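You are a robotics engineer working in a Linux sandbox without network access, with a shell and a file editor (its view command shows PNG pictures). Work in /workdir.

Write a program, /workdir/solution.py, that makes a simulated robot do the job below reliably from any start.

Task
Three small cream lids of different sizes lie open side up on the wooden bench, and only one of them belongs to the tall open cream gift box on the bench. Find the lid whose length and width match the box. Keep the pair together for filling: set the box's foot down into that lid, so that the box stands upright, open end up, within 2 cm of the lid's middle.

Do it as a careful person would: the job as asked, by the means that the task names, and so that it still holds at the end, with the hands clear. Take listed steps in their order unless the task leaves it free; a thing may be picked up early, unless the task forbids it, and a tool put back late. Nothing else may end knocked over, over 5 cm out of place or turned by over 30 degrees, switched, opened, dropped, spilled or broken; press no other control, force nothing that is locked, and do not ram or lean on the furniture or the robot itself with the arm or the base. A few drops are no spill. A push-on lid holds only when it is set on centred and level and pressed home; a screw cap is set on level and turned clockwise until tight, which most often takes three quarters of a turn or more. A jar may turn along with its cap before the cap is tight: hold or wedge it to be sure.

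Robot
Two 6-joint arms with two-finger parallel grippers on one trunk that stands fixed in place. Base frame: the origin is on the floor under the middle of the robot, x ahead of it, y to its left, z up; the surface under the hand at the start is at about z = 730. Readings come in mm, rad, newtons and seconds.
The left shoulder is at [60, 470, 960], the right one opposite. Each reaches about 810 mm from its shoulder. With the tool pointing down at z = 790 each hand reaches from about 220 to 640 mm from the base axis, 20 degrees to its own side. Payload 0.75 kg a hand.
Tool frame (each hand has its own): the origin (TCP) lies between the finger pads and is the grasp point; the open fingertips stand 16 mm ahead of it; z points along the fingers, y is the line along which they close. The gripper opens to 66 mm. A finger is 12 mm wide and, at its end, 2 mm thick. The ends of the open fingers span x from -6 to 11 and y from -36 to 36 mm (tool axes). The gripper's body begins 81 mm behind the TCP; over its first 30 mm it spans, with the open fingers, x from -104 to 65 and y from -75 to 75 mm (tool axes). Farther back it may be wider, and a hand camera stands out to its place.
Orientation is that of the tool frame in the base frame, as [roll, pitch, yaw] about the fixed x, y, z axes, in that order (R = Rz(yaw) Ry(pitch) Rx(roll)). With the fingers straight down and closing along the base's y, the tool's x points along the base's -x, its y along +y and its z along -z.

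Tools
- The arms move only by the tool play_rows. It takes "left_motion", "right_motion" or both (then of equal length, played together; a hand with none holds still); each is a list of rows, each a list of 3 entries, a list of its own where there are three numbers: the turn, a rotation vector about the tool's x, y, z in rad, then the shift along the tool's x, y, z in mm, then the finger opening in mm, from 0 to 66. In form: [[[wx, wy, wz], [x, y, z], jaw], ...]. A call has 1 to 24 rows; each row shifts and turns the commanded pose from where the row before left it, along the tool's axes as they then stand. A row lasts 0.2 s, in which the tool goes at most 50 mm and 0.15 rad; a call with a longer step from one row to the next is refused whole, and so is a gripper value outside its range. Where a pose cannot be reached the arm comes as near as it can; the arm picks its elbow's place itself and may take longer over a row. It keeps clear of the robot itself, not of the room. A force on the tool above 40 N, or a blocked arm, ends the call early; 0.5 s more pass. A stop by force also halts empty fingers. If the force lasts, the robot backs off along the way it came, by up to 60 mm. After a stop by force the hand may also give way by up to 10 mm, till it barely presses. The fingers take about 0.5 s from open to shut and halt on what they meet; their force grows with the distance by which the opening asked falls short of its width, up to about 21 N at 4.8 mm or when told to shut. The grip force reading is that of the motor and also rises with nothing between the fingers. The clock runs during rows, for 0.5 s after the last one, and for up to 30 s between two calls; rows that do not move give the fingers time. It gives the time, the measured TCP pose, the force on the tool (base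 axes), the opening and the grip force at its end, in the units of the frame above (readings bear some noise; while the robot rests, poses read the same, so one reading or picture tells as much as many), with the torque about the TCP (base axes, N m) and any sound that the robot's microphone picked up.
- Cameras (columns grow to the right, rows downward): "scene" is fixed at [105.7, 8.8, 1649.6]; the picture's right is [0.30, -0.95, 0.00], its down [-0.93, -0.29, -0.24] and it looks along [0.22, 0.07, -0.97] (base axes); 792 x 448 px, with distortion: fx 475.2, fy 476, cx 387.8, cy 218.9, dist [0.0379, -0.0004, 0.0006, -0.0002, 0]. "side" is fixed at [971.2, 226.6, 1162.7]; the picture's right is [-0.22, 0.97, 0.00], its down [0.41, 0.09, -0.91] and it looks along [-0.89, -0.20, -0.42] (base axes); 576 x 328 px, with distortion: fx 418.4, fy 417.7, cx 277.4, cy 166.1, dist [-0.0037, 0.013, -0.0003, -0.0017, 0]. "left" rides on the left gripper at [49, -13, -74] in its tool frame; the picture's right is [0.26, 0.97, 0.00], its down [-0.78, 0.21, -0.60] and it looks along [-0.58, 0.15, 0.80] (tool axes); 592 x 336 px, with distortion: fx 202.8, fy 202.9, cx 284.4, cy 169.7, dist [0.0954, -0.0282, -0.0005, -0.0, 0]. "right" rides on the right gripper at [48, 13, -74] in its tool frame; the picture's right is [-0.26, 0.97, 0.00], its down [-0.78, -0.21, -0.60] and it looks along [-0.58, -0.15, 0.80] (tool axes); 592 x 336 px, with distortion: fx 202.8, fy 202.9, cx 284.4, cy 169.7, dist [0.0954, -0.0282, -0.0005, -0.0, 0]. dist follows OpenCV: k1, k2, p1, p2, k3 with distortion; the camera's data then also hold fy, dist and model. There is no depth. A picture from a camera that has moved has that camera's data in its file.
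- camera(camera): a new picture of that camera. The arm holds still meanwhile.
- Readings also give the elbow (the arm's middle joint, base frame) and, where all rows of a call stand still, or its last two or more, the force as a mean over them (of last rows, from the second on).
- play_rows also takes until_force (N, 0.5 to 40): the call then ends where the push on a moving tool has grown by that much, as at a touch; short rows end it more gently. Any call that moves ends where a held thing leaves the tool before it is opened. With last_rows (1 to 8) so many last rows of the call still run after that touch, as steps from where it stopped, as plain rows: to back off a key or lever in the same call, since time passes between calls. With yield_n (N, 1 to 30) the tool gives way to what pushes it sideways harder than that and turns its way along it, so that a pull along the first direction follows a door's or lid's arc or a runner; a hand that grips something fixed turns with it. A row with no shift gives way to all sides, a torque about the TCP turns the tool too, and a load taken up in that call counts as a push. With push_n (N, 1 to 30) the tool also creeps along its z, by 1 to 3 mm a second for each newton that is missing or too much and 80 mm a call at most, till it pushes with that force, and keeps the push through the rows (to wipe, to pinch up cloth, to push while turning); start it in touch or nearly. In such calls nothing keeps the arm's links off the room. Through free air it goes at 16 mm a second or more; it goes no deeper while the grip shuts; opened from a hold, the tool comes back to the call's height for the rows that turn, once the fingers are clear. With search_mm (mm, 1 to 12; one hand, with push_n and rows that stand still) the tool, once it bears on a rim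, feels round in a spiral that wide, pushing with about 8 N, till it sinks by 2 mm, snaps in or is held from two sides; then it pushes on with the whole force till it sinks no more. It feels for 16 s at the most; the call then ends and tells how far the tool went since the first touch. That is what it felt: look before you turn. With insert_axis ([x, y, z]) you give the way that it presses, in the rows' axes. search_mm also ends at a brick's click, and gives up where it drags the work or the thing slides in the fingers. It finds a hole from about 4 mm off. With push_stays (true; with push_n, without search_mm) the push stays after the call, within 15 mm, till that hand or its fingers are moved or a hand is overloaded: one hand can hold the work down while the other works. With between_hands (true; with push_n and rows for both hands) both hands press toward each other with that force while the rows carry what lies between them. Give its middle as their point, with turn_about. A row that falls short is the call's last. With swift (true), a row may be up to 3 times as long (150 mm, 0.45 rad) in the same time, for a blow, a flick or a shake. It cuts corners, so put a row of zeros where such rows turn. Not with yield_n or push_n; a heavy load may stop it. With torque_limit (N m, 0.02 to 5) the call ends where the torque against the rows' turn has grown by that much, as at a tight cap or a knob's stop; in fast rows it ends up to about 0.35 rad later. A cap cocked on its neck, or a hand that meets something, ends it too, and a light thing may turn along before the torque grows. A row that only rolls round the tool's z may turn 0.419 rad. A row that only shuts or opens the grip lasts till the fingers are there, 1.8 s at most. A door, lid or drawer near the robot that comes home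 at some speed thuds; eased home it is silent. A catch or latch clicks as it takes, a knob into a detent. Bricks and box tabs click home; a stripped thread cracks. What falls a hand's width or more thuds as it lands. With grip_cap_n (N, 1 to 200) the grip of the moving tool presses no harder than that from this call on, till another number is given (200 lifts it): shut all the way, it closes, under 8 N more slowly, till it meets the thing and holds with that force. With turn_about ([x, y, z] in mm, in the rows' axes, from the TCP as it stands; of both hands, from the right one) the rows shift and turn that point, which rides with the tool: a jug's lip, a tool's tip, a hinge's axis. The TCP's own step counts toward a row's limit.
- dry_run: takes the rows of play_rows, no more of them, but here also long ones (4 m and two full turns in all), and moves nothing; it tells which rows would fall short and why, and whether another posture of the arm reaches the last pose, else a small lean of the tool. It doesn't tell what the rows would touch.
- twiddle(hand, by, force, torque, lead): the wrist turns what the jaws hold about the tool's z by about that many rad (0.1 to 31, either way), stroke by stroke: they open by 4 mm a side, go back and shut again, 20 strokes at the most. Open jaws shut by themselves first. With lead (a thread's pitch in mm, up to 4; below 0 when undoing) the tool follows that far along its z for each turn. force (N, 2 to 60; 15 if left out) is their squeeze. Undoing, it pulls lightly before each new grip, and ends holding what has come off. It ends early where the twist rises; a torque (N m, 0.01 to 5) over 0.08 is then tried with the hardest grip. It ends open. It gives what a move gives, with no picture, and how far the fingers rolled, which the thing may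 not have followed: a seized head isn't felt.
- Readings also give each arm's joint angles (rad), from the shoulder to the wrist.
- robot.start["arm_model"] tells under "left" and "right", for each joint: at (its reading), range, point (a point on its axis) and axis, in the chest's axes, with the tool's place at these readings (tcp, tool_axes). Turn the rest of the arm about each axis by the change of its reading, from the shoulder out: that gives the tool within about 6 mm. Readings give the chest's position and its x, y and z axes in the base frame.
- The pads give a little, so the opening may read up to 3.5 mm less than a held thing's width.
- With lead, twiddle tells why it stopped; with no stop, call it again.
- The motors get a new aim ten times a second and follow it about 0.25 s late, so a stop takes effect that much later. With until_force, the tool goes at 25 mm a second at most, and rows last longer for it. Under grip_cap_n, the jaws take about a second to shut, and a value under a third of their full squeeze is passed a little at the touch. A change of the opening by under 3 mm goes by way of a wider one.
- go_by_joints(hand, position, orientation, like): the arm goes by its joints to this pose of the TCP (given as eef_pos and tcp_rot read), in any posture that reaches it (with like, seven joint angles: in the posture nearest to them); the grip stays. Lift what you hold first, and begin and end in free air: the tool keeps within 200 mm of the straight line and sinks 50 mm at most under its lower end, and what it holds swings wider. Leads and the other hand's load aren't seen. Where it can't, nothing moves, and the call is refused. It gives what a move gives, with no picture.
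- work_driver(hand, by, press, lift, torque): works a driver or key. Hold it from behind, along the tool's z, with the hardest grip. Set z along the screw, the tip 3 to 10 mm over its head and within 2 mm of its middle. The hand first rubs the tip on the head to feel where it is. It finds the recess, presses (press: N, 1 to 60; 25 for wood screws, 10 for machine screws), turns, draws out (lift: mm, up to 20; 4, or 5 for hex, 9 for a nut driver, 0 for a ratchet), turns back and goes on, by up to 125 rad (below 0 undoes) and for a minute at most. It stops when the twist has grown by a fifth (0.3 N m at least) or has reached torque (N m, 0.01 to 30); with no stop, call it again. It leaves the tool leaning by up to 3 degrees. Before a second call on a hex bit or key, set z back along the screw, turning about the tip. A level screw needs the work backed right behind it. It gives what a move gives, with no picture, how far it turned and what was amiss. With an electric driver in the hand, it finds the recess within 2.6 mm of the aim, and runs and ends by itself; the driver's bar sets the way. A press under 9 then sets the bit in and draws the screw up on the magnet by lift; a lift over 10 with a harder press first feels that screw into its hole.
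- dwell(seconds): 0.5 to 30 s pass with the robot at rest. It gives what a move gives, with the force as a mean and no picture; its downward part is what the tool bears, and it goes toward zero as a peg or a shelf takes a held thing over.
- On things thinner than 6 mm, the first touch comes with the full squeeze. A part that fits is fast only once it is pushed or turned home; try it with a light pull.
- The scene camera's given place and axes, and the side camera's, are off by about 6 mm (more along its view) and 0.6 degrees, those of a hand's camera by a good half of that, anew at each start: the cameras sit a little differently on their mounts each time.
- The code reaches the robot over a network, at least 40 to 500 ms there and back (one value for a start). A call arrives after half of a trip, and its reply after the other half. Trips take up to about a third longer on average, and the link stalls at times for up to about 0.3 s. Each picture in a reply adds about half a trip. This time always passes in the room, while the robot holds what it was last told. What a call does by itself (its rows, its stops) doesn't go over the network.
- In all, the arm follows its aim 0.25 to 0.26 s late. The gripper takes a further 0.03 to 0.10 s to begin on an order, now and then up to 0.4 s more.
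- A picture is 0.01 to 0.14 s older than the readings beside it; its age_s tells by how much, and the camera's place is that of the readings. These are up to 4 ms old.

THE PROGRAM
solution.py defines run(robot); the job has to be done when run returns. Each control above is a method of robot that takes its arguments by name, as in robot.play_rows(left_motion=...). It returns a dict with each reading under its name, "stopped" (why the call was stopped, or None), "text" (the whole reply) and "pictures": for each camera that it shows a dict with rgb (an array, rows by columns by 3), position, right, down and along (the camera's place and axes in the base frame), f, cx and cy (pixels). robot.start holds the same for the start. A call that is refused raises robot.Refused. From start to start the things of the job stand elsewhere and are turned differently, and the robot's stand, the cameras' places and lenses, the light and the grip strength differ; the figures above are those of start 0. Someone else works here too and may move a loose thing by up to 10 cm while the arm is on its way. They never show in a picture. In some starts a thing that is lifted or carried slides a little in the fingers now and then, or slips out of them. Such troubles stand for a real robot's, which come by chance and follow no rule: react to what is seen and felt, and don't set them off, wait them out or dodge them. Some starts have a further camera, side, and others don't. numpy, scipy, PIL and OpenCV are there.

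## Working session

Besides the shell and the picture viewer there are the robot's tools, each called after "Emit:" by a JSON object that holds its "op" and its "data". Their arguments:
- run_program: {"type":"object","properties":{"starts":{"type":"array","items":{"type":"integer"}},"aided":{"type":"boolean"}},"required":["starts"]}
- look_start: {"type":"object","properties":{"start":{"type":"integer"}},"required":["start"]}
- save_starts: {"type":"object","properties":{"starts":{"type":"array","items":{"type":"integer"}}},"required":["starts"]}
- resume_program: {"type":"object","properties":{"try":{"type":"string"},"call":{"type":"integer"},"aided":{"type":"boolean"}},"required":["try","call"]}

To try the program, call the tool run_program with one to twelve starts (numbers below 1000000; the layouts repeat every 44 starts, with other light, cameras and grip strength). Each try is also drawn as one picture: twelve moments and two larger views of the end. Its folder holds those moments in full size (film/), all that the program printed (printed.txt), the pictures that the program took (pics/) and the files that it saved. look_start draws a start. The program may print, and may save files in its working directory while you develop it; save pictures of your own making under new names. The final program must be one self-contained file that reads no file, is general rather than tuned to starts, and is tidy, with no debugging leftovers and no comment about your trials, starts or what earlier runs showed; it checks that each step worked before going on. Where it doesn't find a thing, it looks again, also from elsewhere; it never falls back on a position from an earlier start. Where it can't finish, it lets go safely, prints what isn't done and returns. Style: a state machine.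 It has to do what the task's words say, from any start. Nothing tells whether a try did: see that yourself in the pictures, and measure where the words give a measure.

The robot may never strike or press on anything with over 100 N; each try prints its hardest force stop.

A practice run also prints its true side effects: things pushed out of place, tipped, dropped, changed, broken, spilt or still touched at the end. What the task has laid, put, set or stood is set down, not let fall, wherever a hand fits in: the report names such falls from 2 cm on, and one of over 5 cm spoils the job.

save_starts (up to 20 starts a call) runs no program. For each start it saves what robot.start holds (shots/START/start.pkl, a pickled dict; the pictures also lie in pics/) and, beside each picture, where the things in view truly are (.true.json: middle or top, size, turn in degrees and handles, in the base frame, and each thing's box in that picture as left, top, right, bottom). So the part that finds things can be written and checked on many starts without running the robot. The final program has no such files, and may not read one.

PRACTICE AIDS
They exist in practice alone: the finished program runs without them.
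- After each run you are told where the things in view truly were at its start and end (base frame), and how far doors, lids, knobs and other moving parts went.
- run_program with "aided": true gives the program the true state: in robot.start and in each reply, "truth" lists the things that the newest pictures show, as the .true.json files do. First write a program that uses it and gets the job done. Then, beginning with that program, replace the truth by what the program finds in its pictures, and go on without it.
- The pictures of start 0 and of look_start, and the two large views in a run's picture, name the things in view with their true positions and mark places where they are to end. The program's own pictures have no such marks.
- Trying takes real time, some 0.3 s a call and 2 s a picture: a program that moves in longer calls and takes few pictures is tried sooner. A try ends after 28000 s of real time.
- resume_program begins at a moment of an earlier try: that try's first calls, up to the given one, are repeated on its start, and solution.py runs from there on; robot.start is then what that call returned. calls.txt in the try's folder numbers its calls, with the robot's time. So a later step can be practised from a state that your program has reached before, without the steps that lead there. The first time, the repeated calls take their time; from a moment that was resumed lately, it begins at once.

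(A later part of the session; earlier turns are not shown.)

```bash
cd /workdir && cat src/d_arm.py src/e_plan.py
```

```text
# ---------------------------------------------------------------------- arms

UPPER_ARM, FOREARM, HAND = 306.0, 300.0, 200.0
TOOL_AXES = np.array([[0.0, 0, 1], [0, 1, 0], [-1, 0, 0]])
# Joints: base, shoulder (from upright), elbow (from straight), forearm roll, wrist bend, hand roll.
JOINT_LOW = np.array([-3.05, -1.6, 0.0, -3.05, 0.15, -3.05])
JOINT_HIGH = np.array([3.05, 1.417, 2.9, 3.05, 2.19, 3.05])
# How far a joint's aim has to lead it while its angle grows or shrinks, with the arm stretched out.
LEAD_GROWING = np.array([1, 9, 10, 2, 1, 2]) / 1000
LEAD_SHRINKING = np.array([-1, -35, -6, -2, -8, -2]) / 1000
SHOULDER = {"left": np.array([60.0, 470, 960]), "right": np.array([60.0, -470, 960])}
PARKED = np.array([0.0, -0.35, 1.9, 0, 1.5, 0])
STRAIGHT = 0.65          # with the elbow bent less, friction can read as a great force along the arm
OPEN, AJAR = 66.0, 8.0
GRIP_FORCE = 11.0       # N; the full squeeze would crush the box
# Balls (x, y, z, radius in the tool frame) that enclose a hand with open fingers.
HAND_BALLS = np.array([[0, 36, 2, 15], [0, -36, 2, 15], [0, 46, -32, 24], [0, -46, -32, 24],
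                       [0, 56, -68, 30], [0, -56, -68, 30], [0, 66, -105, 36], [0, -66, -105, 36],
                       [0, 0, -110, 45], [0, 0, -160, 45], [-84, 0, -104, 42], [-42, 0, -125, 35],
                       [49, 0, -78, 30]], float)


def tool_pose(side, q):
    upper = rz(q[0]) @ ry(q[1] - np.pi / 2)
    fore = upper @ ry(q[2])
    hand = fore @ rx(q[3]) @ ry(q[4]) @ rx(q[5])
    return frame(hand @ TOOL_AXES,
                 SHOULDER[side] + UPPER_ARM * upper[:, 0] + FOREARM * fore[:, 0] + HAND * hand[:, 0])


def wrist_from_shoulder(side, pose):
    return pose[:3, 3] - HAND * pose[:3, 2] - SHOULDER[side]


def joints_for(side, pose):
    """Joint angles (elbow up) for a pose; the arm is all but straight where that is too far."""
    w = wrist_from_shoulder(side, pose)
    elbow = np.arccos(np.clip((w @ w - UPPER_ARM ** 2 - FOREARM ** 2) / (2 * UPPER_ARM * FOREARM), -1, 0.985))
    base = np.arctan2(w[1], w[0])
    shoulder = (np.arctan2(np.hypot(w[0], w[1]), w[2])
                - np.arctan2(FOREARM * np.sin(elbow), UPPER_ARM + FOREARM * np.cos(elbow)))
    m = (rz(base) @ ry(shoulder + elbow - np.pi / 2)).T @ pose[:3, :3] @ TOOL_AXES.T
    return np.array([base, shoulder, elbow, np.arctan2(m[1, 0], -m[2, 0]),
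                     np.arccos(np.clip(m[0, 0], -1, 1)), np.arctan2(m[0, 1], m[0, 2])])


def raised_shoulder(q):
    return q - (0, 0.2, 0, 0, 0, 0)


def leeway(side, poses):
    """About how many mm the arm stays from its limits along these poses; below 0 it fails."""
    q = np.array([joints_for(side, pose) for pose in poses])
    reach = UPPER_ARM + FOREARM - max(norm(wrist_from_shoulder(side, pose)) for pose in poses)
    return min(reach, 150 * np.min(q - JOINT_LOW), 250 * np.min(JOINT_HIGH - q))


def arm_balls(side, q):
    pose = tool_pose(side, q)
    elbow = SHOULDER[side] + UPPER_ARM * (rz(q[0]) @ ry(q[1]))[:, 2]
    links = np.linspace(elbow, pose[:3, 3] - HAND * pose[:3, 2], 7)
    return np.r_[np.c_[apply(pose, HAND_BALLS[:, :3]), HAND_BALLS[:, 3]], np.c_[links, np.full(7, 45.0)]]


def box_balls(pose):
    return np.c_[apply(pose, list(product((-25, 25), (0,), (15, 55, 95)))), np.full(6, 34.0)]


def clearance(a, b):
    return np.min(norm(a[:, None, :3] - b[None, :, :3], axis=-1) - a[:, None, 3] - b[None, :, 3])


def lowest(balls):
    return np.min(balls[:, 2] - balls[:, 3])


def line(a, b, step=20.0):
    """Poses along the straight way from a to b, without a."""
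    distance, angle = gap(a, b)
    count = int(np.ceil(max(distance, 250 * angle, 1e-6) / step))
    return [blend(a, b, t) for t in np.arange(1, count + 1) / count]


class Interrupted(Exception):
    """The robot ended a move early."""


class Arm:
    """One arm. Poses given to it are true ones: it allows for what its readings are known to be off."""

    def __init__(self, robot, side, both):
        self.robot, self.side, self.both = robot, side, both
        self.take(robot.start)
        self.aim = self.read
        self.jaw = OPEN
        self.error = np.eye(4)      # of the readings: a turn about the tool's origin and a shift
        self.trim = np.zeros(6)
        self.growing = np.ones(6, bool)
        self.mount = inv(self.read) @ View(robot.start["pictures"][side]).pose
        self.mount_votes = -0.002 * np.sum(MOUNT_SHIFTS ** 2, 1)

    def take(self, reply):
        self.read = frame(Rotation.from_euler("xyz", reply[self.side + "_tcp_rot"]).as_matrix(),
                          reply[self.side + "_eef_pos"])
        self.width = reply[self.side + "_grip_width"]

    @property
    def pose(self):
        return frame(self.error[:3, :3] @ self.read[:3, :3], self.read[:3, 3] + self.error[:3, 3])

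    @property
    def joints(self):
        return joints_for(self.side, self.read)

    def as_read(self, pose):
        return frame(self.error[:3, :3].T @ pose[:3, :3], pose[:3, 3] - self.error[:3, 3])

    def joints_at(self, pose):
        return joints_for(self.side, self.as_read(pose))

    def correct(self, change):
        """Takes note that the hand truly is at `change` @ its supposed pose."""
        true = change @ self.pose
        self.error = frame(true[:3, :3] @ self.read[:3, :3].T, true[:3, 3] - self.read[:3, 3])

    def look(self, at_fingers=False):
        """A picture from the hand's camera; the open fingers in it can tell how that sits on the hand."""
        view = View(self.robot.camera(camera=self.side)["pictures"][self.side])
        self.read = view.pose @ inv(self.mount)
        if at_fingers:
            self.mount_votes += finger_votes(view, self.read, self.width)
        view.pose = self.pose @ shift(*MOUNT_SHIFTS[self.mount_votes.argmax()]) @ self.mount
        return view

    def play(self, aims, **options):
        """Sends aims for the tool, one row each. Raises Interrupted if the robot stops early."""
        steps = [a for pair in zip([self.aim] + aims, aims) for a in line(*pair, step=35.0)]
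        for first in range(0, len(steps), 24):
            rows, aim = [], self.aim
            for goal in steps[first:first + 24]:
                step, aim = inv(aim) @ goal, goal
                rows.append([rotvec(step[:3, :3]).tolist(), step[:3, 3].tolist(), float(self.jaw)])
            reply = self.robot.play_rows(**{self.side + "_motion": rows}, **options)
            self.take(reply)
            self.aim = aim
            if reply["stopped"]:
                self.aim_anew(reply)
                raise Interrupted(f"the {self.side} arm stopped: {reply['stopped']}")

    def aim_anew(self, reply):
        """After a stop it is unknown where the aims are: sets both to where the tools are."""
        for side in self.both:
            with suppress(self.robot.Refused):
                reply = self.robot.go_by_joints(hand=side, position=reply[side + "_eef_pos"],
                                                orientation=reply[side + "_tcp_rot"],
                                                like=reply[side + "_joint angles"])
        for arm in self.both.values():
            arm.take(reply)
            arm.aim, arm.trim = arm.read, np.zeros(6)

    def follow(self, path, tries=4):
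        """Follows joint angles, aiming each joint ahead by what its friction holds it back."""
        aims, last = [], self.joints
        for q in path:
            moves = abs(q - last) > 0.004
            self.growing, last = np.where(moves, q > last, self.growing), np.where(moves, q, last)
            shrinking = LEAD_SHRINKING.copy()
            shrinking[1] *= norm(wrist_from_shoulder(self.side, tool_pose(self.side, q))[:2]) / 540
            aims.append(tool_pose(self.side, q + self.trim + np.where(self.growing, LEAD_GROWING, shrinking)))
        try:
            self.play(aims)
        except Interrupted as stop:
            if tries == 1 or "force" not in str(stop) or self.joints[2] > STRAIGHT:
                raise
            self.follow(path[np.argmin(norm(path - self.joints, axis=1)):], tries - 1)

    def swing(self, goal):
        """Goes to joint angles, all joints together."""
        count = int(np.ceil(abs(goal - self.joints).max() / 0.06)) + 1
        self.trim = np.zeros(6)
        self.follow(np.linspace(self.joints, goal, count + 1)[1:])

    def glide(self, *goals, step=20.0):
        """Goes in straight lines through the goals, `step` mm a row."""
        goals = [self.as_read(goal) for goal in goals]
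        poses = [p for pair in zip([self.read] + goals, goals) for p in line(*pair, step)]
        self.follow([joints_for(self.side, pose) for pose in poses])

    def take_up(self, target, share):
        """Aims beyond by a share of what the soft joints have left of the way to the target."""
        self.trim = np.clip(self.trim + share * (target - self.joints), -0.03, 0.03)

    def settle(self, goal, tolerance=2.0, step=20.0):
        """Glides to the goal and corrects until the readings agree with it."""
        self.glide(goal, step=step)
        target = self.joints_at(goal)
        for _ in range(4):
            distance, angle = gap(self.pose, goal)
            if max(distance, 100 * angle) < tolerance:
                break
            self.take_up(target, 0.5)
            self.follow([target])

    def ease(self, goals, point, step, free=False):
        """Takes a point that rides with the tool along straight lines, never raising the shoulder.

        The shoulder sticks when it turns back, so the tool rather tips outward about the point.
        With `free` nothing is touched on the way, and what is left of it goes into the trim.
        """
        goals = [pose @ shift(*point) for pose in [self.read] + [self.as_read(goal) for goal in goals]]
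        path = [self.joints]
        for pose in (p for pair in zip(goals, goals[1:]) for p in line(*pair, step)):
            axis = unit(np.cross(UP, pose[:3, 3] - SHOULDER[self.side]))
            for tip in np.arange(0, 4, 0.1) * DEG:
                q = joints_for(self.side, turn_about(pose[:3, 3], rot(tip * axis)) @ pose @ shift(*-point))
                if q[1] >= path[-1][1]:
                    break
            path.append(q)
        self.follow(path[1:])
        if free:
            self.take_up(path[-1], 0.5)

    def grip(self, opening):
        self.jaw = opening
        self.play([self.aim] * 4, grip_cap_n=GRIP_FORCE)


# ------------------------------------------------------------------ planning

# tool: the tool's pose in the box's frame. way_in: whence the tool comes, in the same frame.
Grasp = namedtuple("Grasp", "tool way_in opening width cost")
# One hand's taking the box from one pose on the bench to another.
Transfer = namedtuple("Transfer", "cost side grasp start end")
STOPOVER_COST = 8.0         # of setting the box down on the way and gripping it anew
CARRY_HEIGHT = 52.0         # of the box's foot above the bench
ROLL, PITCH = 19 * DEG, 11 * DEG     # the box's tilt as its first corner goes in
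INSET = 10.0                # how far from the lid's walls that corner goes in
DRAG = 10.0                 # how far it then takes the lid along, by each wall
HOVER, ENTRY = -30.0, 7.5   # its depth under the lid's rim while it is measured, and as it goes in
# From there on: depth, distance from the walls (below 0 it drags the lid into line) and share of the tilt.
SEATING = ((8, -2, 0.95), (9, -6, 0.6), (13, -9, 0.25), (20, -DRAG, 0.05), (25, -DRAG, 0))
# Rolls and pans (degrees) of the watching camera in which its own fingers hide little of the box.
FRAMINGS = [(0, 0), (15, 0), (-15, 0), *product((80, -80, 110, -110), (0, 25, -25))]


def leaning(towards, lean, position):
    """A tool that points down, leaning towards a level direction, with its camera underneath."""
    z = towards * np.sin(lean) - UP * np.cos(lean)
    x = -towards * np.cos(lean) - UP * np.sin(lean)
    return frame(np.column_stack([x, np.cross(z, x), z]), position)


def all_grasps():
    """Across the box's width, leaning along it; or pinching an end wall, leaning across."""
    grasps = []
    for degrees, offset in product((-15, 0, 10, 20, 30, 40, 50, 60), (0, 12, 24)):
        tool = leaning(np.array([1.0, 0, 0]), degrees * DEG, (-offset, 0, BOX[2] - 32))
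        grasps.append(Grasp(tool, unit(UP - tool[:3, 2]), OPEN, BOX[1], (degrees / 30) ** 2 + (offset / 14) ** 2))
    for degrees, side in product((10, 15, 20, 25, 30), (1.0, -1.0)):
        position = ((BOARD - BOX[0]) / 2, 6.5 * side, BOX[2] - min(26 - 0.6 * degrees, 14))
        tool = leaning(np.array([0, side, 0]), degrees * DEG, position)
        grasps.append(Grasp(tool, unit(UP - tool[:3, 2]), 36.0, BOARD, 3 + (degrees / 20) ** 2))
    return grasps


def hold_depth(tool):
    """How far the fingertips reach down over the box's rim."""
    return BOX[2] - apply(tool, (0, 0, 16))[2]


def backed_off(grasp, distance):
    """The tool's pose in the box's frame when the fingertips are this far above the rim."""
    return shift(*grasp.way_in * (hold_depth(grasp.tool) + distance) / grasp.way_in[2]) @ grasp.tool


def foot_corner(corner):
    return np.r_[corner * BOX[:2] / 2, 0]


def entry_pose(corner, depth, inset=INSET, tilt=1.0):
    """The box's pose in the lid's frame, with this corner of its foot lowest, `depth` under the rim."""
    place = np.r_[corner * (LID[:2] / 2 - BOARD - inset), LID[2] - depth]
    return frame(ry(tilt * corner[0] * PITCH) @ rx(-tilt * corner[1] * ROLL), place) @ shift(*-foot_corner(corner))


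def lifted(pose):
    return shift(0, 0, CARRY_HEIGHT) @ pose


def best_corner(side, tool, lid):
    """The leeway for putting the box in, and the corner to lead with: one from which the shoulder sinks."""
    options = []
    for corner in map(np.array, product((1, -1), repeat=2)):
        poses = [lid @ entry_pose(corner, *stage) @ tool for stage in ((HOVER,), (ENTRY,), SEATING[-1])]
        sinking = joints_for(side, poses[2])[1] - joints_for(side, poses[1])[1]
        options.append((min(leeway(side, poses), 600 * sinking), corner))
    return max(options, key=lambda option: option[0])


def carry_leeway(side, tool, start, end):
    poses = [pose @ tool for pose in [lifted(start)] + line(lifted(start), lifted(end), 60.0) + [end]]
    rolls = np.array([joints_for(side, pose) for pose in poses])[:, [3, 5]]
    return leeway(side, poses) if abs(np.diff(rolls, axis=0)).max() < 1.2 else -1.0


def tightness(room):
    return np.inf if room < 1 else (max(45 - room, 0) / 15) ** 2 + 2 * max(10 - room, 0)


def plan_transfer(box, goal):
    """The cheapest way to take the box to the goal in one go; its cost is infinite if there is none."""
    best = Transfer(np.inf, None, None, None, None)
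    half_turns = (np.eye(4), frame(rz(np.pi)))
    for side, grasp, first, second in product(SHOULDER, all_grasps(), half_turns, half_turns):
        start, end = box @ first, goal @ second
        room = leeway(side, [start @ grasp.tool, start @ backed_off(grasp, 20),
                             end @ grasp.tool, end @ backed_off(grasp, 10)])
        if grasp.cost + tightness(room) >= best.cost:
            continue
        room = min(room, carry_leeway(side, grasp.tool, start, end), best_corner(side, grasp.tool, end)[0])
        rolls = [joints_for(side, pose @ grasp.tool)[5] for pose in (start, end)]
        cost = grasp.cost + tightness(room) + 0.2 * np.sum(np.square(rolls))
        if cost < best.cost:
            best = Transfer(cost, side, grasp, start, end)
    return best


def is_bare(view, box, spot):
    """Whether the picture, with the box in it, shows only wood where that would stand at this spot."""
    grid = np.array(list(product(np.linspace(-1, 1, 25), np.linspace(-1, 1, 15), (0,))))
    wood = np.percentile(warmth_at(view, apply(box, 150 * grid)), 70)
    points = apply(spot, (BOX / 2 + 15) * grid)
    points = points[~hidden_by(box, BOX, view.eye, points, margin=8)]
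    return np.percentile(warmth_at(view, points), 2) > wood - 0.15


def plan_stopover(view, box, lid, limit):
    """A transfer to a bare spot on the way to the lid from which the rest is easy, or None.

    Both legs together must cost less than the limit.
    """
    way, best = lid[:2, 3] - box[:2, 3], None
    for distance, yaw in product(np.arange(0, max(norm(way) - 115, 1), 35), np.arange(0, 180, 20) * DEG):
        spot = on_bench(*box[:2, 3] + distance * unit(way), yaw)
        if limit > 0 and is_bare(view, box, spot):
            first = plan_transfer(box, spot)
            cost = first.cost + distance / 50 + plan_transfer(spot, lid).cost
            if cost < limit:
                best, limit = first, cost
    return best


def camera_pose(target, azimuth, elevation, distance, roll=0.0, pan=0.0):
    """A hand camera's pose with the target in the upper half of the picture, clear of the fingers."""
    outward = np.array([np.cos(azimuth), np.sin(azimuth), 0])
    sight = -outward * np.cos(elevation) - UP * np.sin(elevation)
    right = unit(np.cross(UP, sight))
    axes = np.column_stack([right, np.cross(sight, right), sight]) @ rz(roll) @ ry(pan) @ rx(-20 * DEG)
    return frame(axes, target - distance * sight)


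def lookout(side, mount, target):
    """Joint angles from which a hand's camera looks down on a part of the bench."""
    x, y, _ = SHOULDER[side] - target
    return joints_for(side, camera_pose(target, np.arctan2(y, x), 55 * DEG, 550) @ inv(mount))


def swing_is_clear(side, start, goal, obstacles, floor):
    for q in np.linspace(start, goal, 14)[1:]:
        balls = arm_balls(side, q)
        if lowest(balls) < floor or clearance(balls, obstacles) < 20:
            return False
    return True


def hidden_share(eye, points, balls):
    """The share of the points that the balls hide from the eye."""
    rays, centres = points - eye, balls[:, :3] - eye
    along = np.clip(unit(rays) @ centres.T, 0, norm(rays, axis=1)[:, None])
    return np.mean(np.any(norm(along[..., None] * unit(rays)[:, None] - centres, axis=-1) < balls[:, 3], 1))


def plan_watch(side, start, mount, lid, holder_balls, sights):
    """Joint angles and an opening with which a hand's camera sees the lid and the box over it, or None.

    It prefers a line of sight that differs from the given ones. The box shows between the open
    fingers, or, with the camera on its side, above the shut ones.
    """
    target = apply(lid, (0, 0, 30))
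    points = apply(lid, list(product((-45, 45), (-22, 22), (0, 22, 55, 90))))
    obstacles = np.r_[holder_balls, box_balls(lid), box_balls(lifted(lid))]
    options = []
    for place in product(np.arange(36) * 10 * DEG, np.array([25, 35, 45, 55]) * DEG,
                         (170, 195, 220, 250, 280, 320, 370, 420)):
        azimuth, elevation, distance = place
        eye = camera_pose(target, *place)[:3, 3]
        alike = [unit(target - eye) @ sight for sight in sights]
        if norm(eye - SHOULDER[side]) < 730 and max(alike, default=0) < 0.92:
            skew = abs((azimuth - yaw_of(lid)) % (np.pi / 2) - np.pi / 4) / (np.pi / 4)
            cost = (distance / 50 + 2 * skew ** 3 + abs(elevation / DEG - 35) / 20
                    + 8 * hidden_share(eye, points, holder_balls)
                    + 24 * sum(max(cosine - 0.5, 0) ** 2 for cosine in alike))
            options += [(cost + 0.4 * (roll != 0) + 0.3 * (pan != 0), place, roll, pan) for roll, pan in FRAMINGS]
    for _, place, roll, pan in sorted(options):
        pose = camera_pose(target, *place, roll * DEG, pan * DEG) @ inv(mount)
        q = joints_for(side, pose)
        if (leeway(side, [pose]) > 20 and clearance(arm_balls(side, q), obstacles) > 35
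                and all(swing_is_clear(side, other, q, obstacles, BENCH_Z + 70) for other in (start, PARKED))):
            return q, (OPEN if abs(roll) < 45 else AJAR)
    return None
```

```bash
cd /workdir && cat src/f_job.py
```

```text
# ------------------------------------------------------------------- the job

# How far poses may be off (three turns, three shifts): a thing from its rim, a hand from its
# readings, the box as it is gripped, and then as it slides between the pads (in the tool's axes).
RIM_SPREAD = np.array([0.5 * DEG, 0.5 * DEG, 4 * DEG, 5, 5, 2])
HAND_SPREAD = np.r_[[4 * DEG] * 3, [12.0] * 3]
GRIP_SPREAD = np.r_[[2.5 * DEG] * 3, [2.0] * 3]
SLIP_SPREAD = np.array([0.3 * DEG, 12 * DEG, 0.3 * DEG, 10, 0.08, 10])
MOST_VISITS = 6     # to any one state
# A picture and the poses of lid and box in it, all in the frame in which the readings put the held box.
Sighting = namedtuple("Sighting", "view lid box")


def levelled(pose):
    return on_bench(*pose[:2, 3], yaw_of(pose))


def is_down(box):
    """Whether the box is upright with its foot well under the height of the lid's rim."""
    return box[2, 3] - BENCH_Z < LID[2] - 9 and tilt_of(box) < 5 * DEG


def reconcile(*sightings):
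    """How badly sightings of the held box disagree, and the pose that suits them best."""
    def refit(pose):
        fits, weights, estimates = [], [], []
        for view, lid, _ in sightings:
            fit = fit_box(view, BOX, pose, pose[:3, 3], GRIP_SPREAD * (0.5, 0.5, 0.5, 1.5, 1.5, 1.5),
                          (lid, LID), reaches=FROM_AFAR)
            depth = np.r_[0, 0, 0, 3 * unit(view.eye)]      # one picture tells the distance poorly
            weights.append(inv(fit.covariance + np.diag(GRIP_SPREAD / 3.7) ** 2 + np.outer(depth, depth)))
            estimates.append(np.r_[rotvec(fit.pose[:3, :3]), fit.pose[:3, 3]])
            fits.append(fit)
        mean = np.linalg.solve(sum(weights), sum(w @ x for w, x in zip(weights, estimates)))
        discord = sum((x - mean) @ w @ (x - mean) for w, x in zip(weights, estimates))
        return sum(map(merit, fits)) - 0.05 * discord, discord, frame(rot(mean[:3]), mean[3:])

    return max((refit(refit(sighting.box)[2]) for sighting in sightings), key=lambda result: result[0])[1:]


def is_clear(view, rim, size):
    """Whether a rim is clear, or else the other edges of a thing of this size bear it out."""
    pose, _ = raised(view, rim, size[2])
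    return rim.score > 0.7 or rim.score + fit_box(view, size, pose, pose[:3, 3], RIM_SPREAD).support > 1.3


def identify(view):
    """The poses of the box and of the lid that matches it; None for what the picture lacks."""
    def misfit(rim, size):
        return abs(raised(view, rim, size[2])[1] - size[:2]).max()

    rims, box, wanted = find_rims(view), None, LID
    boxes = [rim for rim in rims if rim.shade > 0.35 and misfit(rim, BOX) < 8 and is_clear(view, rim, BOX)]
    if boxes:
        darkest = max(boxes, key=lambda rim: rim.shade)
        rims = [rim for rim in rims if norm(rim.middle - darkest.middle) > 20]
        box, size = raised(view, darkest, BOX[2])
        wanted = np.r_[size + LID_EXCESS, LID[2]]
    lids = [rim for rim in rims if rim.shade < 0.6 and misfit(rim, wanted) < 8 and is_clear(view, rim, LID)]
    best = max(lids, key=lambda rim: rim.score - misfit(rim, wanted) / 20, default=None)
    return box, (None if best is None else raised(view, best, LID[2])[0])


class Job:
    """A state machine: each state does one step, checks it and returns the next state.

    When all goes well: survey, plan, approach, pick, carry, tilt, measure, enter, seat, release,
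    inspect, verify. The other states lead back to one of these, or end the job.
    """

    def __init__(self, robot):
        self.robot = robot
        self.arms = {}
        self.arms.update({side: Arm(robot, side, self.arms) for side in SHOULDER})
        self.holder = self.watcher = None
        self.box = self.lid = None      # where they stand; the box's place is kept while it is carried
        self.overview = None            # the picture in which the box was found
        self.grasp = self.corner = self.stopover = None
        self.tool = None                # the tool's pose in the frame of the box, while it holds that
        self.home = None                # where the box can stand on the bench, and the holder's error there
        self.engaged = False            # whether the holder's fingers may be round the box
        self.seated = False
        self.trouble = None
        self.visits = Counter()

    # ---- looking

    def overviews(self):
        """Pictures of the bench: from the fixed cameras, then from each hand in turn."""
        for name in ("scene", "side"):
            if name in self.robot.start["pictures"]:
                yield View(self.robot.camera(camera=name)["pictures"][name])
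        for x, arm in product((440, 320, 560), self.arms.values()):
            arm.error = np.eye(4)
            arm.swing(lookout(arm.side, arm.mount, np.array([x, 0, BENCH_Z])))
            view = arm.look()
            arm.swing(PARKED)
            yield view

    def sight_box(self, spread, sweep):
        """Finds the standing box in the holder's camera, which tells where that hand truly is."""
        view = self.holder.look(at_fingers=True)
        fit = search_box(view, BOX, self.box, view.eye, spread, sweep=sweep)
        if fit.support > 0.6:
            self.holder.correct(self.box @ inv(fit.pose))
        return fit.support > 0.6

    def held(self):
        return self.holder.pose @ inv(self.tool)

    def grips(self):
        return self.tool is not None and max(self.grasp.width - 4, 0.4) < self.holder.width < self.grasp.width + 5

    def holds_well(self, strictly):
        slide, pivot = gap(self.tool, self.grasp.tool)
        if strictly:
            return slide < 15 and pivot < 15 * DEG and hold_depth(self.tool) > 15
        return hold_depth(self.tool) > 8

    def see_held(self, just_gripped=False):
        """Takes note of how the box sits in the fingers. Tells whether it is there."""
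        view = self.holder.look()
        view.pose = inv(self.holder.pose) @ view.pose
        view.black = min(view.black, 2 * np.percentile(view.rgb[..., 0], 3))    # the hand shades the box
        fit = search_held(view, inv(self.tool), GRIP_SPREAD if just_gripped else SLIP_SPREAD)
        moved = just_gripped or gap(fit.pose, inv(self.tool))[0] > 1.5
        seen = fit.support > (0.5 if moved else 0.35)
        if seen and moved:
            self.tool = inv(fit.pose)
        self.holder.take(self.robot.dwell(seconds=0.5))
        return seen and self.grips()

    def post_watcher(self, poses, sights):
        """Brings the watcher's camera to a new line of sight, clear of these poses of the holder."""
        holder, watcher = self.holder, self.watcher
        balls = np.concatenate([arm_balls(holder.side, holder.joints_at(pose)) for pose in poses])
        post = plan_watch(watcher.side, watcher.joints, watcher.mount, self.lid, balls, sights)
        if post is not None:
            q, watcher.jaw = post
            watcher.swing(q)
        return post is not None

    def watch_line(self):
        return unit(apply(self.lid, (0, 0, 45)) - (self.watcher.pose @ self.watcher.mount)[:3, 3])

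    def sight_pair(self):
        """The watcher's sighting of the lid and the box over it, or None."""
        view, held = self.watcher.look(), self.held()
        lid = search_box(view, LID, self.lid, view.eye, HAND_SPREAD, (held, BOX))
        if lid.support < 0.6 or lid.pieces < 10:
            return None
        self.watcher.correct(self.lid @ inv(lid.pose))
        view.pose, lid = inv(held) @ self.lid @ inv(lid.pose) @ view.pose, inv(held) @ self.lid
        box = search_box(view, BOX, np.eye(4), self.tool[:3, 3], HAND_SPREAD, (lid, LID))
        return Sighting(view, lid, box.pose) if box.support > 0.55 else None

    def sees_lid_round_foot(self):
        view = self.watcher.look()
        box = search_box(view, BOX, self.lid @ shift(0, 0, BOARD), view.eye, HAND_SPREAD / 2)
        return box.support > 0.45 and collar_clarity(view, box.pose) > 0.55

    # ---- moving

    def lead(self, *stages, step=2.0, free=False):
        """Takes the leading corner of the box's foot through stages of entry_pose."""
        goals = [self.lid @ entry_pose(self.corner, *stage) @ self.tool for stage in stages]
        self.holder.ease(goals, apply(inv(self.tool), foot_corner(self.corner)), step, free)

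    def corner_miss(self, depth):
        """How far the leading corner is beside its place at this depth, and how far above it."""
        now, goal = (apply(pose, foot_corner(self.corner))
                     for pose in (inv(self.lid) @ self.held(), entry_pose(self.corner, depth)))
        return norm(now[:2] - goal[:2]), now[2] - goal[2]

    def lead_to(self, depth):
        """Takes the leading corner to this depth through free air. Tells whether it got there."""
        for _ in range(4):
            self.lead((depth,), step=3.0, free=True)
            beside, above = self.corner_miss(depth)
            if beside < 2.5 and above < 2:
                break
        return beside < 6 and above < 5

    def let_go(self):
        """Opens the fingers and draws them off the box."""
        arm, box = self.holder, self.box if self.tool is None else self.held()
        self.tool, arm.trim = None, np.zeros(6)
        arm.grip(self.grasp.opening)
        way_out = backed_off(self.grasp, 20)[:3, 3] - self.grasp.tool[:3, 3]
        arm.glide(shift(*box[:3, :3] @ way_out) @ arm.pose, step=8)
        self.engaged = False

    def park(self):
        if self.engaged:
            self.let_go()
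        for arm in (self.watcher, *self.arms.values()):
            if arm is not None and abs(arm.joints - PARKED).max() > 0.1:
                if arm is self.holder:
                    arm.swing(raised_shoulder(arm.joints))
                arm.swing(PARKED)

    # ---- states

    def survey(self):
        """Finds the box and the lid that matches it, with the arms out of the way."""
        self.seated = False
        self.park()
        box = lid = None
        for view in self.overviews():
            box_here, lid_here = identify(view)
            if box is None:
                box, self.overview = box_here, view
            if lid is None:
                lid = lid_here
            if box is not None and lid is not None:
                self.box, self.lid = box, lid
                return self.plan
            if box is not None and self.home is not None and gap(box, self.lid)[0] < 35:
                self.box = self.lid = facing_like(box, self.lid)    # it stands on the lid and hides that
                return self.approach
        self.trouble = f"the {'box' if box is None else 'matching lid'} was not found"
        return self.survey

    def plan(self):
        """Chooses the hand and its grasp, and a stopover if the box stands badly for reaching the lid."""
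        direct = plan_transfer(self.box, self.lid)
        detour = plan_stopover(self.overview, self.box, self.lid, direct.cost - STOPOVER_COST)
        _, side, grasp, start, end = detour or direct
        if side is None:
            self.trouble = "no hand can take the box to the lid"
            return self.survey
        self.grasp, self.box, self.home = grasp, start, None
        self.lid, self.stopover = (self.lid, end) if detour else (end, None)
        self.holder, self.watcher = self.arms[side], self.arms["left" if side == "right" else "right"]
        self.holder.error = self.watcher.error = np.eye(4)
        return self.approach

    def approach(self):
        """Brings the open fingers down round the box, sighting it at each stage."""
        arm, grasp = self.holder, self.grasp
        above = arm.joints_at(self.box @ backed_off(grasp, 45))
        arm.jaw = OPEN
        arm.swing(raised_shoulder(above))
        arm.swing(above)
        seen = self.sight_box(HAND_SPREAD, 11 * DEG)
        arm.jaw, self.engaged = grasp.opening, seen
        for pose in (backed_off(grasp, 20), backed_off(grasp, 6), grasp.tool):
            if seen:
                arm.settle(self.box @ pose, step=10)
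                seen = self.sight_box(HAND_SPREAD / 2, 5 * DEG)
        if not seen:
            self.trouble = "the box was not where it had been seen"
            return self.survey
        return self.pick

    def pick(self):
        """Grips and lifts the box. After a few goes a poorer hold will do."""
        arm = self.holder
        arm.settle(self.box @ self.grasp.tool, step=8)
        arm.grip(0)
        self.tool, self.home = inv(self.box) @ arm.pose, self.home or (self.box, arm.error)
        if self.see_held(just_gripped=True):
            arm.settle(lifted(arm.pose), tolerance=6, step=10)
            if self.see_held() and self.holds_well(strictly=self.visits[self.pick] < 4):
                return self.carry if self.stopover is None else self.stop_over
        self.trouble = "the box was not gripped firmly"
        return self.put_back

    def stop_over(self):
        """Gives the box a new home on the bench, from where it is easier to take to the lid."""
        self.home = (self.stopover, self.holder.error)
        return self.put_back

    def carry(self):
        """Takes the box, upright, to above the lid."""
        arm = self.holder
        arm.glide(lifted(levelled(self.held())) @ self.tool, lifted(self.lid) @ self.tool, step=15)
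        return self.tilt if self.see_held() else self.lost

    def tilt(self):
        """Hangs the box over the lid with one corner of its foot lowest."""
        room, self.corner = best_corner(self.holder.side, self.tool, self.lid)
        if room < 0:
            self.trouble = "the lid is out of reach with this grip"
            return self.put_back
        self.holder.glide(self.lid @ entry_pose(self.corner, HOVER - 8) @ self.tool, step=10)
        self.lead((HOVER,), step=3.0, free=True)
        return self.measure

    def measure(self):
        """Finds where the box hangs over the lid, from new directions until two of them agree."""
        poses = [self.lid @ entry_pose(self.corner, *stage) @ self.tool for stage in ((HOVER,), (ENTRY,)) + SEATING]
        sights, sightings, results = [], [], []
        while len(sights) < (4 if sightings else 2) and self.post_watcher(poses, sights):
            if not self.see_held():
                return self.lost
            new = self.sight_pair()
            sights.append(self.watch_line())
            if new is not None:
                results += [reconcile(new, old) for old in sightings] or [(100, new.box)]
                sightings.append(new)
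                if min(discord for discord, _ in results) < 12:
                    break
        if not results:
            self.trouble = "the lid was not where it had been seen"
            return self.put_back
        _, box = min(results, key=lambda result: result[0])
        self.holder.correct(self.held() @ box @ inv(self.held()))
        return self.enter

    def enter(self):
        """Lowers the leading corner into the lid."""
        if self.lead_to(-10) and self.see_held() and self.lead_to(ENTRY):
            return self.seat
        self.trouble = "the box's foot did not get into the lid"
        return self.lift_out

    def seat(self):
        """Slides that corner into the lid's corner, then rights the box and lowers it."""
        self.lead(*SEATING)
        self.lid = self.lid @ shift(*DRAG * self.corner, 0)
        if self.see_held() and is_down(self.held()):
            return self.release
        self.trouble = "the box did not go down into the lid"
        return self.lift_out

    def release(self):
        """Leaves the box standing in the lid."""
        self.box, self.lid, self.seated = self.held(), levelled(self.held()), True
        self.let_go()
        return self.inspect

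    def inspect(self):
        """The watcher must see the lid round the box's foot, from one of three directions."""
        sights = []
        while not self.sees_lid_round_foot():
            sights.append(self.watch_line())
            if len(sights) == 3 or not self.post_watcher([self.holder.pose], sights):
                self.trouble = "the box did not stay upright in the lid"
                return self.survey
        return self.verify

    def verify(self):
        """With the hands clear, the box must still stand where it was put."""
        self.park()
        for view in self.overviews():
            box, _ = identify(view)
            if box is not None and gap(box, self.lid)[0] < 35:
                self.trouble = None
                return None
        self.trouble = "the box was not seen standing in the lid"
        return self.survey

    def lift_out(self):
        """Lifts the box clear of the lid for another go."""
        arm = self.holder
        if not self.grips():
            return self.lost
        arm.trim = np.zeros(6)
        arm.glide(shift(0, 0, BENCH_Z + CARRY_HEIGHT - self.held()[2, 3]) @ arm.pose, step=6)
        return self.tilt if self.see_held() else self.lost

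    def lost(self):
        """The box has left the fingers, or sits in them in an unknown way."""
        self.trouble = "the box slipped in the fingers"
        return self.put_back

    def put_back(self):
        """Stands the box, if it is in the fingers, at its home on the bench."""
        arm = self.holder
        if self.grips():
            self.watcher.swing(PARKED)
            self.box, arm.error = self.home
            arm.glide(lifted(levelled(self.held())) @ self.tool, lifted(self.box) @ self.tool, step=15)
            self.see_held()
        if self.grips():
            arm.settle(shift(0, 0, 8) @ self.box @ self.tool, step=8)
            arm.glide(shift(0, 0, -3) @ self.box @ self.tool, step=3)
        return self.survey

    def recover(self):
        """After the robot has stopped a move."""
        return self.verify if self.seated else self.lift_out if self.grips() else self.survey

    def give_up(self):
        """Sets the box down and clears the hands."""
        self.put_back()
        self.park()


def run(robot):
    job = Job(robot)
    state = job.survey
    while state:
        job.visits[state] += 1
        if job.visits[state] > MOST_VISITS:
            state = None if state == job.give_up else job.give_up
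            continue
        try:
            state = state()
        except (Interrupted, robot.Refused) as stop:
            job.trouble = str(stop)
            state = job.give_up if state == job.give_up else job.recover
    print("Done: the box stands in its lid." if job.trouble is None else f"Not done: {job.trouble}.")
```

```bash
cd /workdir && cat src/c_fit.py; ls; cat build.sh; cat t_mc.py; ls t_mc*
```

```text
# ------------------------------------------------------------- fitting edges

# The pose of an open box, how much of its visible outline the picture bears
# out (0 to 1), on how many short pieces of edge, and the pose's 6 x 6 covariance.
Fit = namedtuple("Fit", "pose support pieces covariance")
PIECE = 7.0     # length in pixels of a piece of edge
FROM_AFAR = (6, 4, 3, 2, 1.5)   # how many pixels to search for edges, round by round
GRAIN = 0.7     # edges are placed in pixels, or in steps of so many mm where those are greater


def merit(fit):
    return fit.support * np.sqrt(fit.pieces)


def hidden_by(pose, size, eye, points, margin=2.0):
    """Which points lie in or behind a box, seen from `eye`."""
    start = apply(inv(pose), eye) - (0, 0, size[2] / 2)
    way = (points - eye) @ pose[:3, :3] + 1e-9
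    low, high = (-size / 2 - margin - start) / way, (size / 2 + margin - start) / way
    enter, leave = np.minimum(low, high).max(1), np.maximum(low, high).min(1)
    return (enter < leave) & (enter < 1) & (leave > 0)


def outline(view, size, pose, blocker=None):
    """Visible pieces of an open box's edges.

    Gives their middles in the box's frame, their normals in the picture (on the
    rim, towards the opening) and their widths in pixels (0 for a plain edge).
    """
    eye = apply(inv(pose), view.eye)
    feet = np.array([[1, -1, 0], [1, 1, 0], [-1, 1, 0], [-1, -1, 0]]) * size / 2
    normals = np.array([[1, 0, 0], [0, 1, 0], [-1, 0, 0], [0, -1, 0]])
    facing = [unit(eye - (feet[i] + feet[(i + 1) % 4]) / 2) @ normals[i] for i in range(4)]
    top, edges = size[2] * UP, []
    for i in range(4):
        a, b, inward = feet[i], feet[(i + 1) % 4], -normals[i] * BOARD / 2
        if eye[2] > size[2]:
            edges.append((a + top + inward, b + top + inward, inward))
        elif facing[i] > 0:
            edges.append((a + top, b + top, 0 * UP))
        if facing[i] > 0.08:
            edges.append((a, b, 0 * UP))
        if max(facing[i], facing[i - 1]) > 0.08:
            edges.append((a, a + top, 0 * UP))
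    pieces = [np.zeros((0, 9))]
    for a, b, inward in edges:
        ends = view.project(apply(pose, [a, b]))
        count = int(np.clip(norm(ends[1] - ends[0]) / PIECE - 0.4, 0, 24))
        for t in (np.arange(count) + 0.7) / (count + 0.4):
            pieces.append([np.r_[a + t * (b - a), unit(b - a), inward]])
    points, way, inward = np.split(np.concatenate(pieces), 3, axis=1)
    pixels = view.project(apply(pose, points))
    across = unit(view.project(apply(pose, points + way)) - pixels)[:, ::-1] * (1, -1)
    width = 2 * np.sum((view.project(apply(pose, points + inward)) - pixels) * across, 1)
    across[width < 0] *= -1
    width = np.where(abs(width) > 0.5, abs(width), 0)
    seen = view.shows(pixels, 5)
    if blocker is not None:
        seen &= ~hidden_by(*blocker, view.eye, apply(pose, points))
    return points[seen], across[seen], width[seen]


def grain_at(view, points):
    return np.maximum(GRAIN * view.focal[0] / norm(points - view.eye, axis=1), 1)


def edge_offsets(view, pixels, across, width, grain, reach):
    """How many grains along its normal the picture has each piece, how clearly, and if it is unhidden."""
    steps = np.arange(-reach, reach + 0.01, 0.25)
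    along = across[:, ::-1] * (1, -1)

    def colours(side):
        line = pixels[:, None] + (steps * grain[:, None] + side[:, None])[..., None] * across[:, None]
        return np.mean([view.sample(line + t * along[:, None]) for t in np.arange(-3, 4)], 0)

    half = np.maximum(width / 2, 0.7)
    outer, outer_rim, inner_rim, inner = (colours(s) for s in
                                          (-half - 0.7, 0.7 - half, half - 0.7, half + 0.7))
    level = (outer + outer_rim + inner_rim + inner).mean(1, keepdims=True) / 4
    rise, fall = (outer_rim - outer) / level, (inner_rim - inner) / level
    rim = rise @ (0, 0.7, 0.3) + fall @ (0.7, 0.6, -0.3)
    # From close by the card's seams show as thin lines; only a true edge also parts what lies farther off.
    changes = np.array([inner - outer, colours(2.5 * grain - 1.1) - colours(1.1 - 2.5 * grain)]) / level
    near, far = np.hypot(changes[..., 1], 1.5 * (changes[..., 0] - changes[..., 2]))
    step = near * np.minimum(2 * far / (near + 1e-6), 1) ** 2
    lit = np.where(width[:, None] > 0, outer_rim[..., 0], np.minimum(outer, inner)[..., 0]) > view.black
    strength = np.where(width[:, None] > 0, rim, 0.6 * step)
    peak = np.zeros_like(lit)
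    peak[:, 1:-1] = (strength[:, 1:-1] >= strength[:, :-2]) & (strength[:, 1:-1] > strength[:, 2:])
    merit = peak * lit * np.sqrt(strength.clip(0, 0.3)) * np.exp(-0.5 * (steps / reach) ** 2)
    rows, best = np.arange(len(pixels)), merit.argmax(1).clip(1, len(steps) - 2)
    before, at, after = (strength[rows, best + k] for k in (-1, 0, 1))
    offset = steps[best] + np.clip(0.125 * (before - after) / (before - 2 * at + after - 1e-9), -0.2, 0.2)
    clarity = np.clip((at - 0.015) / 0.05, 0, 1) * (merit.max(1) > 0)
    return offset, clarity, lit[:, len(steps) // 2] | (clarity > 0)


def fit_box(view, size, guess, pivot, spread, blocker=None, start=None, reaches=(4, 3, 2, 1.5)):
    """Fits an open box to the picture's edges, beginning at `start`.

    `spread` tells how far it may differ from `guess`: three turns about `pivot`, three shifts.
    """
    def pose_at(x):
        return shift(*x[3:]) @ turn_about(pivot, rot(x[:3])) @ guess

    change = (guess if start is None else start) @ inv(guess)
    x = np.r_[rotvec(change[:3, :3]), apply(change, pivot) - pivot]
    prior = np.diag(1 / np.asarray(spread, float) ** 2)
    for reach in reaches:
        points, across, width = outline(view, size, pose_at(x), blocker)
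        if len(points) < 8:
            return Fit(guess, 0.0, 0, inv(prior))
        pixels = view.project(apply(pose_at(x), points))
        grain = grain_at(view, apply(pose_at(x), points))
        offset, clarity, unhidden = edge_offsets(view, pixels, across, width, grain, reach)

        def miss(y):
            return np.sum((view.project(apply(pose_at(y), points)) - pixels) * across, 1) / grain - offset

        slope = np.column_stack([(miss(x + 1e-4 * e) + offset) / 1e-4 for e in np.eye(6)])
        for scale in (reach / 2, reach / 3, reach / 4):
            residual = miss(x)
            weight = clarity / (1 + (residual / scale) ** 2) ** 2 / 0.3 ** 2
            normal = slope.T @ (weight[:, None] * slope) + prior
            x = x - np.linalg.solve(normal, slope.T @ (weight * residual) + prior @ x)
    matched = np.sum(clarity * np.exp(-0.5 * (miss(x) / 0.6) ** 2))
    return Fit(pose_at(x), matched / max(unhidden.sum(), 1), matched, inv(normal))


def collar_clarity(view, box):
    """How clearly (0 to 1) an edge crosses the box's near walls where the rim of a lid round its foot would."""
    collar = box @ shift(0, 0, LID[2])
    points, across, width = outline(view, LID, collar)
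    level = points[:, 2] == 0
    if level.sum() < 3:
        return 0.0
    points = apply(collar, points[level])
    _, clarity, unhidden = edge_offsets(view, view.project(points), across[level], width[level],
                                        grain_at(view, points), 5)
    return clarity.sum() / max(unhidden.sum(), 1)


def edge_maps(view):
    """For eight directions of the normal: how clearly (0 to 1) there is an edge near each pixel."""
    log = np.log(cv2.GaussianBlur(view.rgb, (0, 0), 0.7))
    image = np.dstack([log[..., 1], 1.5 * (log[..., 0] - log[..., 2])])
    lit = cv2.dilate(view.rgb[..., 0], np.ones((3, 3))) > view.black
    x, y = np.meshgrid(np.arange(-5, 6), np.arange(-5, 6))
    maps = []
    for angle in np.arange(8) * np.pi / 8:
        n, t = x * np.cos(angle) + y * np.sin(angle), y * np.cos(angle) - x * np.sin(angle)
        kernel = n * np.exp(-n ** 2 / 1.2 - t ** 2 / 12)
        maps.append(norm(cv2.filter2D(image, -1, kernel / np.sum(kernel * n)), axis=-1))
    maps = np.array(maps)
    maps = np.clip((maps - 0.3 * maps.max(0) - 0.008) / 0.03, 0, 1) * lit
    return np.array([cv2.GaussianBlur(m, (0, 0), 1.0) for m in maps])


def search_box(view, size, guess, pivot, spread, blocker=None, sweep=9 * DEG):
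    """As fit_box, for a box that may show up to `sweep` off the guessed line of sight."""
    points, across, _ = outline(view, size, guess, blocker)
    if len(points) < 8:
        return Fit(guess, 0.0, 0, np.diag(np.square(spread)))
    maps = edge_maps(view)
    direction = np.round(np.arctan2(across[:, 1], across[:, 0]) / (np.pi / 8)).astype(int) % 8
    middle = apply(guess, points.mean(0))
    sight = unit(middle - view.eye)
    sideways = unit(np.cross(sight, view.pose[:3, 1]))
    angles = np.arange(-sweep, sweep, 1.5 / view.focal[0])
    grid = np.array(list(product(angles, angles)))
    swings = rot(grid @ np.array([sideways, np.cross(sight, sideways)]))
    starts = []
    for roll, nearer in product(np.array([-5, 0, 5]) * DEG, (-0.06, 0, 0.06)):
        pose = shift(*nearer * (view.eye - middle)) @ turn_about(middle, rot(roll * sight)) @ guess
        rays = apply(pose, points) - view.eye
        pixels = view.project(rays @ swings.transpose(0, 2, 1) + view.eye)
        u, v = np.round(pixels).clip(0, view.size - 1).astype(int).transpose(2, 0, 1)
        score = (maps[direction, v, u] * view.shows(pixels)).mean(1)
        score = score.reshape(len(angles), -1).astype(np.float32)
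        for i in np.flatnonzero(score == cv2.dilate(score, np.ones((5, 5)))):
            starts.append((score.flat[i], i, pose))
    starts.sort(key=lambda start: -start[0])
    fits = [fit_box(view, size, guess, pivot, spread, blocker, turn_about(view.eye, swings[i]) @ pose, FROM_AFAR)
            for _, i, pose in starts[:10]]
    fits += [fit_box(view, size, guess, pivot, spread, blocker, fit.pose, (10,) + FROM_AFAR)
             for fit in sorted(fits, key=merit)[-3:]]
    return max(fits, key=merit)


def search_held(view, guess, spread):
    """As fit_box, in the tool's frame, for a box that may have slid and turned between the pads."""
    def fit(start, reaches):
        return fit_box(view, BOX, guess, np.zeros(3), spread, None, start, reaches)

    stayed = fit(guess, FROM_AFAR)
    if stayed.support > 0.68:
        return stayed
    starts = [frame(ry(turn * DEG)) @ guess @ shift(0, 0, -drop)
              for turn, drop in product(range(-20, 21, 5), range(-3, 25, 3))]
    rough = sorted((fit(start, (20, 12, 7, 4)) for start in starts), key=merit, reverse=True)
    return max([stayed] + [fit(result.pose, (4, 3, 2, 1.5)) for result in rough[:8]], key=merit)


# A fingertip's outline in the tool frame, from the finger's inner face, and the
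# shifts by which a hand's camera may sit off its given place.
FINGER = np.array([[13.9, 13.4, -9.6], [9.3, 0, 16.1], [-0.8, 0, 15.6], [-8.0, 1.3, -9.6]])
MOUNT_SHIFTS = np.array(list(product(np.arange(-11, 11.1, 1.0), repeat=3)))


def finger_votes(view, tool, opening):
    """For each shift of the camera: how well the fingertips' dark outline then fits the picture."""
    votes = np.zeros(len(MOUNT_SHIFTS))
    for side in (1, -1):
        corners = (FINGER + (0, opening / 2, 0)) * (1, side, 1)
        pixels = view.project(apply(tool, corners))
        for i in range(3):
            outward = unit(pixels[i + 1] - pixels[i])[::-1] * (1, -1)
            outward *= np.sign(outward @ (pixels[i] - pixels.mean(0)))
            edge = np.linspace(corners[i], corners[i + 1], 9)[1:-1]
            edge = view.project(apply(tool, edge - MOUNT_SHIFTS[:, None]))
            inside, outside, beyond = (view.sample(edge + d * outward)[..., 0] for d in (-1.2, 1.2, 3))
            votes += np.mean((outside - inside) / (beyond + 10) * (inside < 1.3 * view.black), 1)
    return votes


__pycache__
build.sh
common.py
dbg.py
devtail.py
edit.py
ev.py
ev2.py
final_040.py
inject.json
jl.py
kin.py
lag.py
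pics
reach.py
runs
shots
show.py
slides.py
sm.sh
solution.py
src
src_011
src_012
src_015
src_019
src_024
src_026
src_028
src_037
src_039
src_040
start0
stops.py
t16.py
t_104.py
t_bare.py
t_bare2.py
t_blk.py
t_c.py
t_det.py
t_fit.py
t_fuse.py
t_fv.py
t_held.py
t_held2.py
t_id.py
t_id2.py
t_id3.py
t_id4.py
t_insp.py
t_insp2.py
t_lo.py
t_lo2.py
t_look.py
t_m.py
t_mc.py
t_mc2.py
t_mc3.py
t_mc4.py
t_mv.py
t_one.py
t_pair.py
t_plan.py
t_rob.py
t_seam.py
t_seat.py
t_sw.py
t_sw2.py
t_tip.py
t_tip2.py
v
zoom.py
#!/bin/bash
cd /workdir; cat src/*.py > solution.py; [ "$1" = final ] || cat devtail.py >> solution.py; python3 -c "import ast;ast.parse(open('solution.py').read())"
import sys,time; from common import *; import dbg
from multiprocessing import Pool
from collections import Counter
S=dbg.parts(); globals().update(S); np.set_printoptions(precision=0,suppress=True,linewidth=150)
L=[]
for d in range(32):
    T={t['name']:t for t in truth(str(d))}; L.append(np.r_[T['wide gift box']['centre'][:2],T['wide gift box']['yaw'],T['wide gift box lid']['centre'][:2],T['wide gift box lid']['yaw']])
L=np.array(L)
def one(a):
    seed,mode=a; r=np.random.default_rng(seed)
    while 1:
        b=L[r.integers(32),:3].copy(); l=L[r.integers(32),3:].copy(); b[:2]+=r.normal(0,15,2); l[:2]+=r.normal(0,15,2); l[2]=r.uniform(-180,180)
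        if mode:
            t=r.uniform(0,7); m=r.uniform(30,100)*np.array([np.cos(t),np.sin(t)])
            if mode==1: b[:2]+=m; b[2]+=r.uniform(-30,30)
            else: l[:2]+=m
        if norm(b[:2]-l[:2])>100: break
    c,side,g,_,_=plan_transfer(on_bench(*b[:2],b[2]*DEG),on_bench(*l[:2],l[2]*DEG))
    return mode,b,l,c,side,None if g is None else (int(g.width),round(np.arccos(-g.tool[2,2])/DEG))
if __name__=='__main__':
    print(L.min(0),L.max(0))
    with Pool(2) as P: R=P.map(one,[(s+1000*m,m) for m in range(3) for s in range(150)])
    for m in range(3):
        Q=[r for r in R if r[0]==m]; print(m,sorted(Counter(r[5] for r in Q if r[5]).items()),'none',sum(r[4] is None for r in Q),'cost pct',np.percentile([min(r[3],99) for r in Q],[50,90,97]))
        for r in Q:
            if r[4] is None: print('   ',r[1],r[2])
t_mc.py
t_mc2.py
t_mc3.py
t_mc4.py
```

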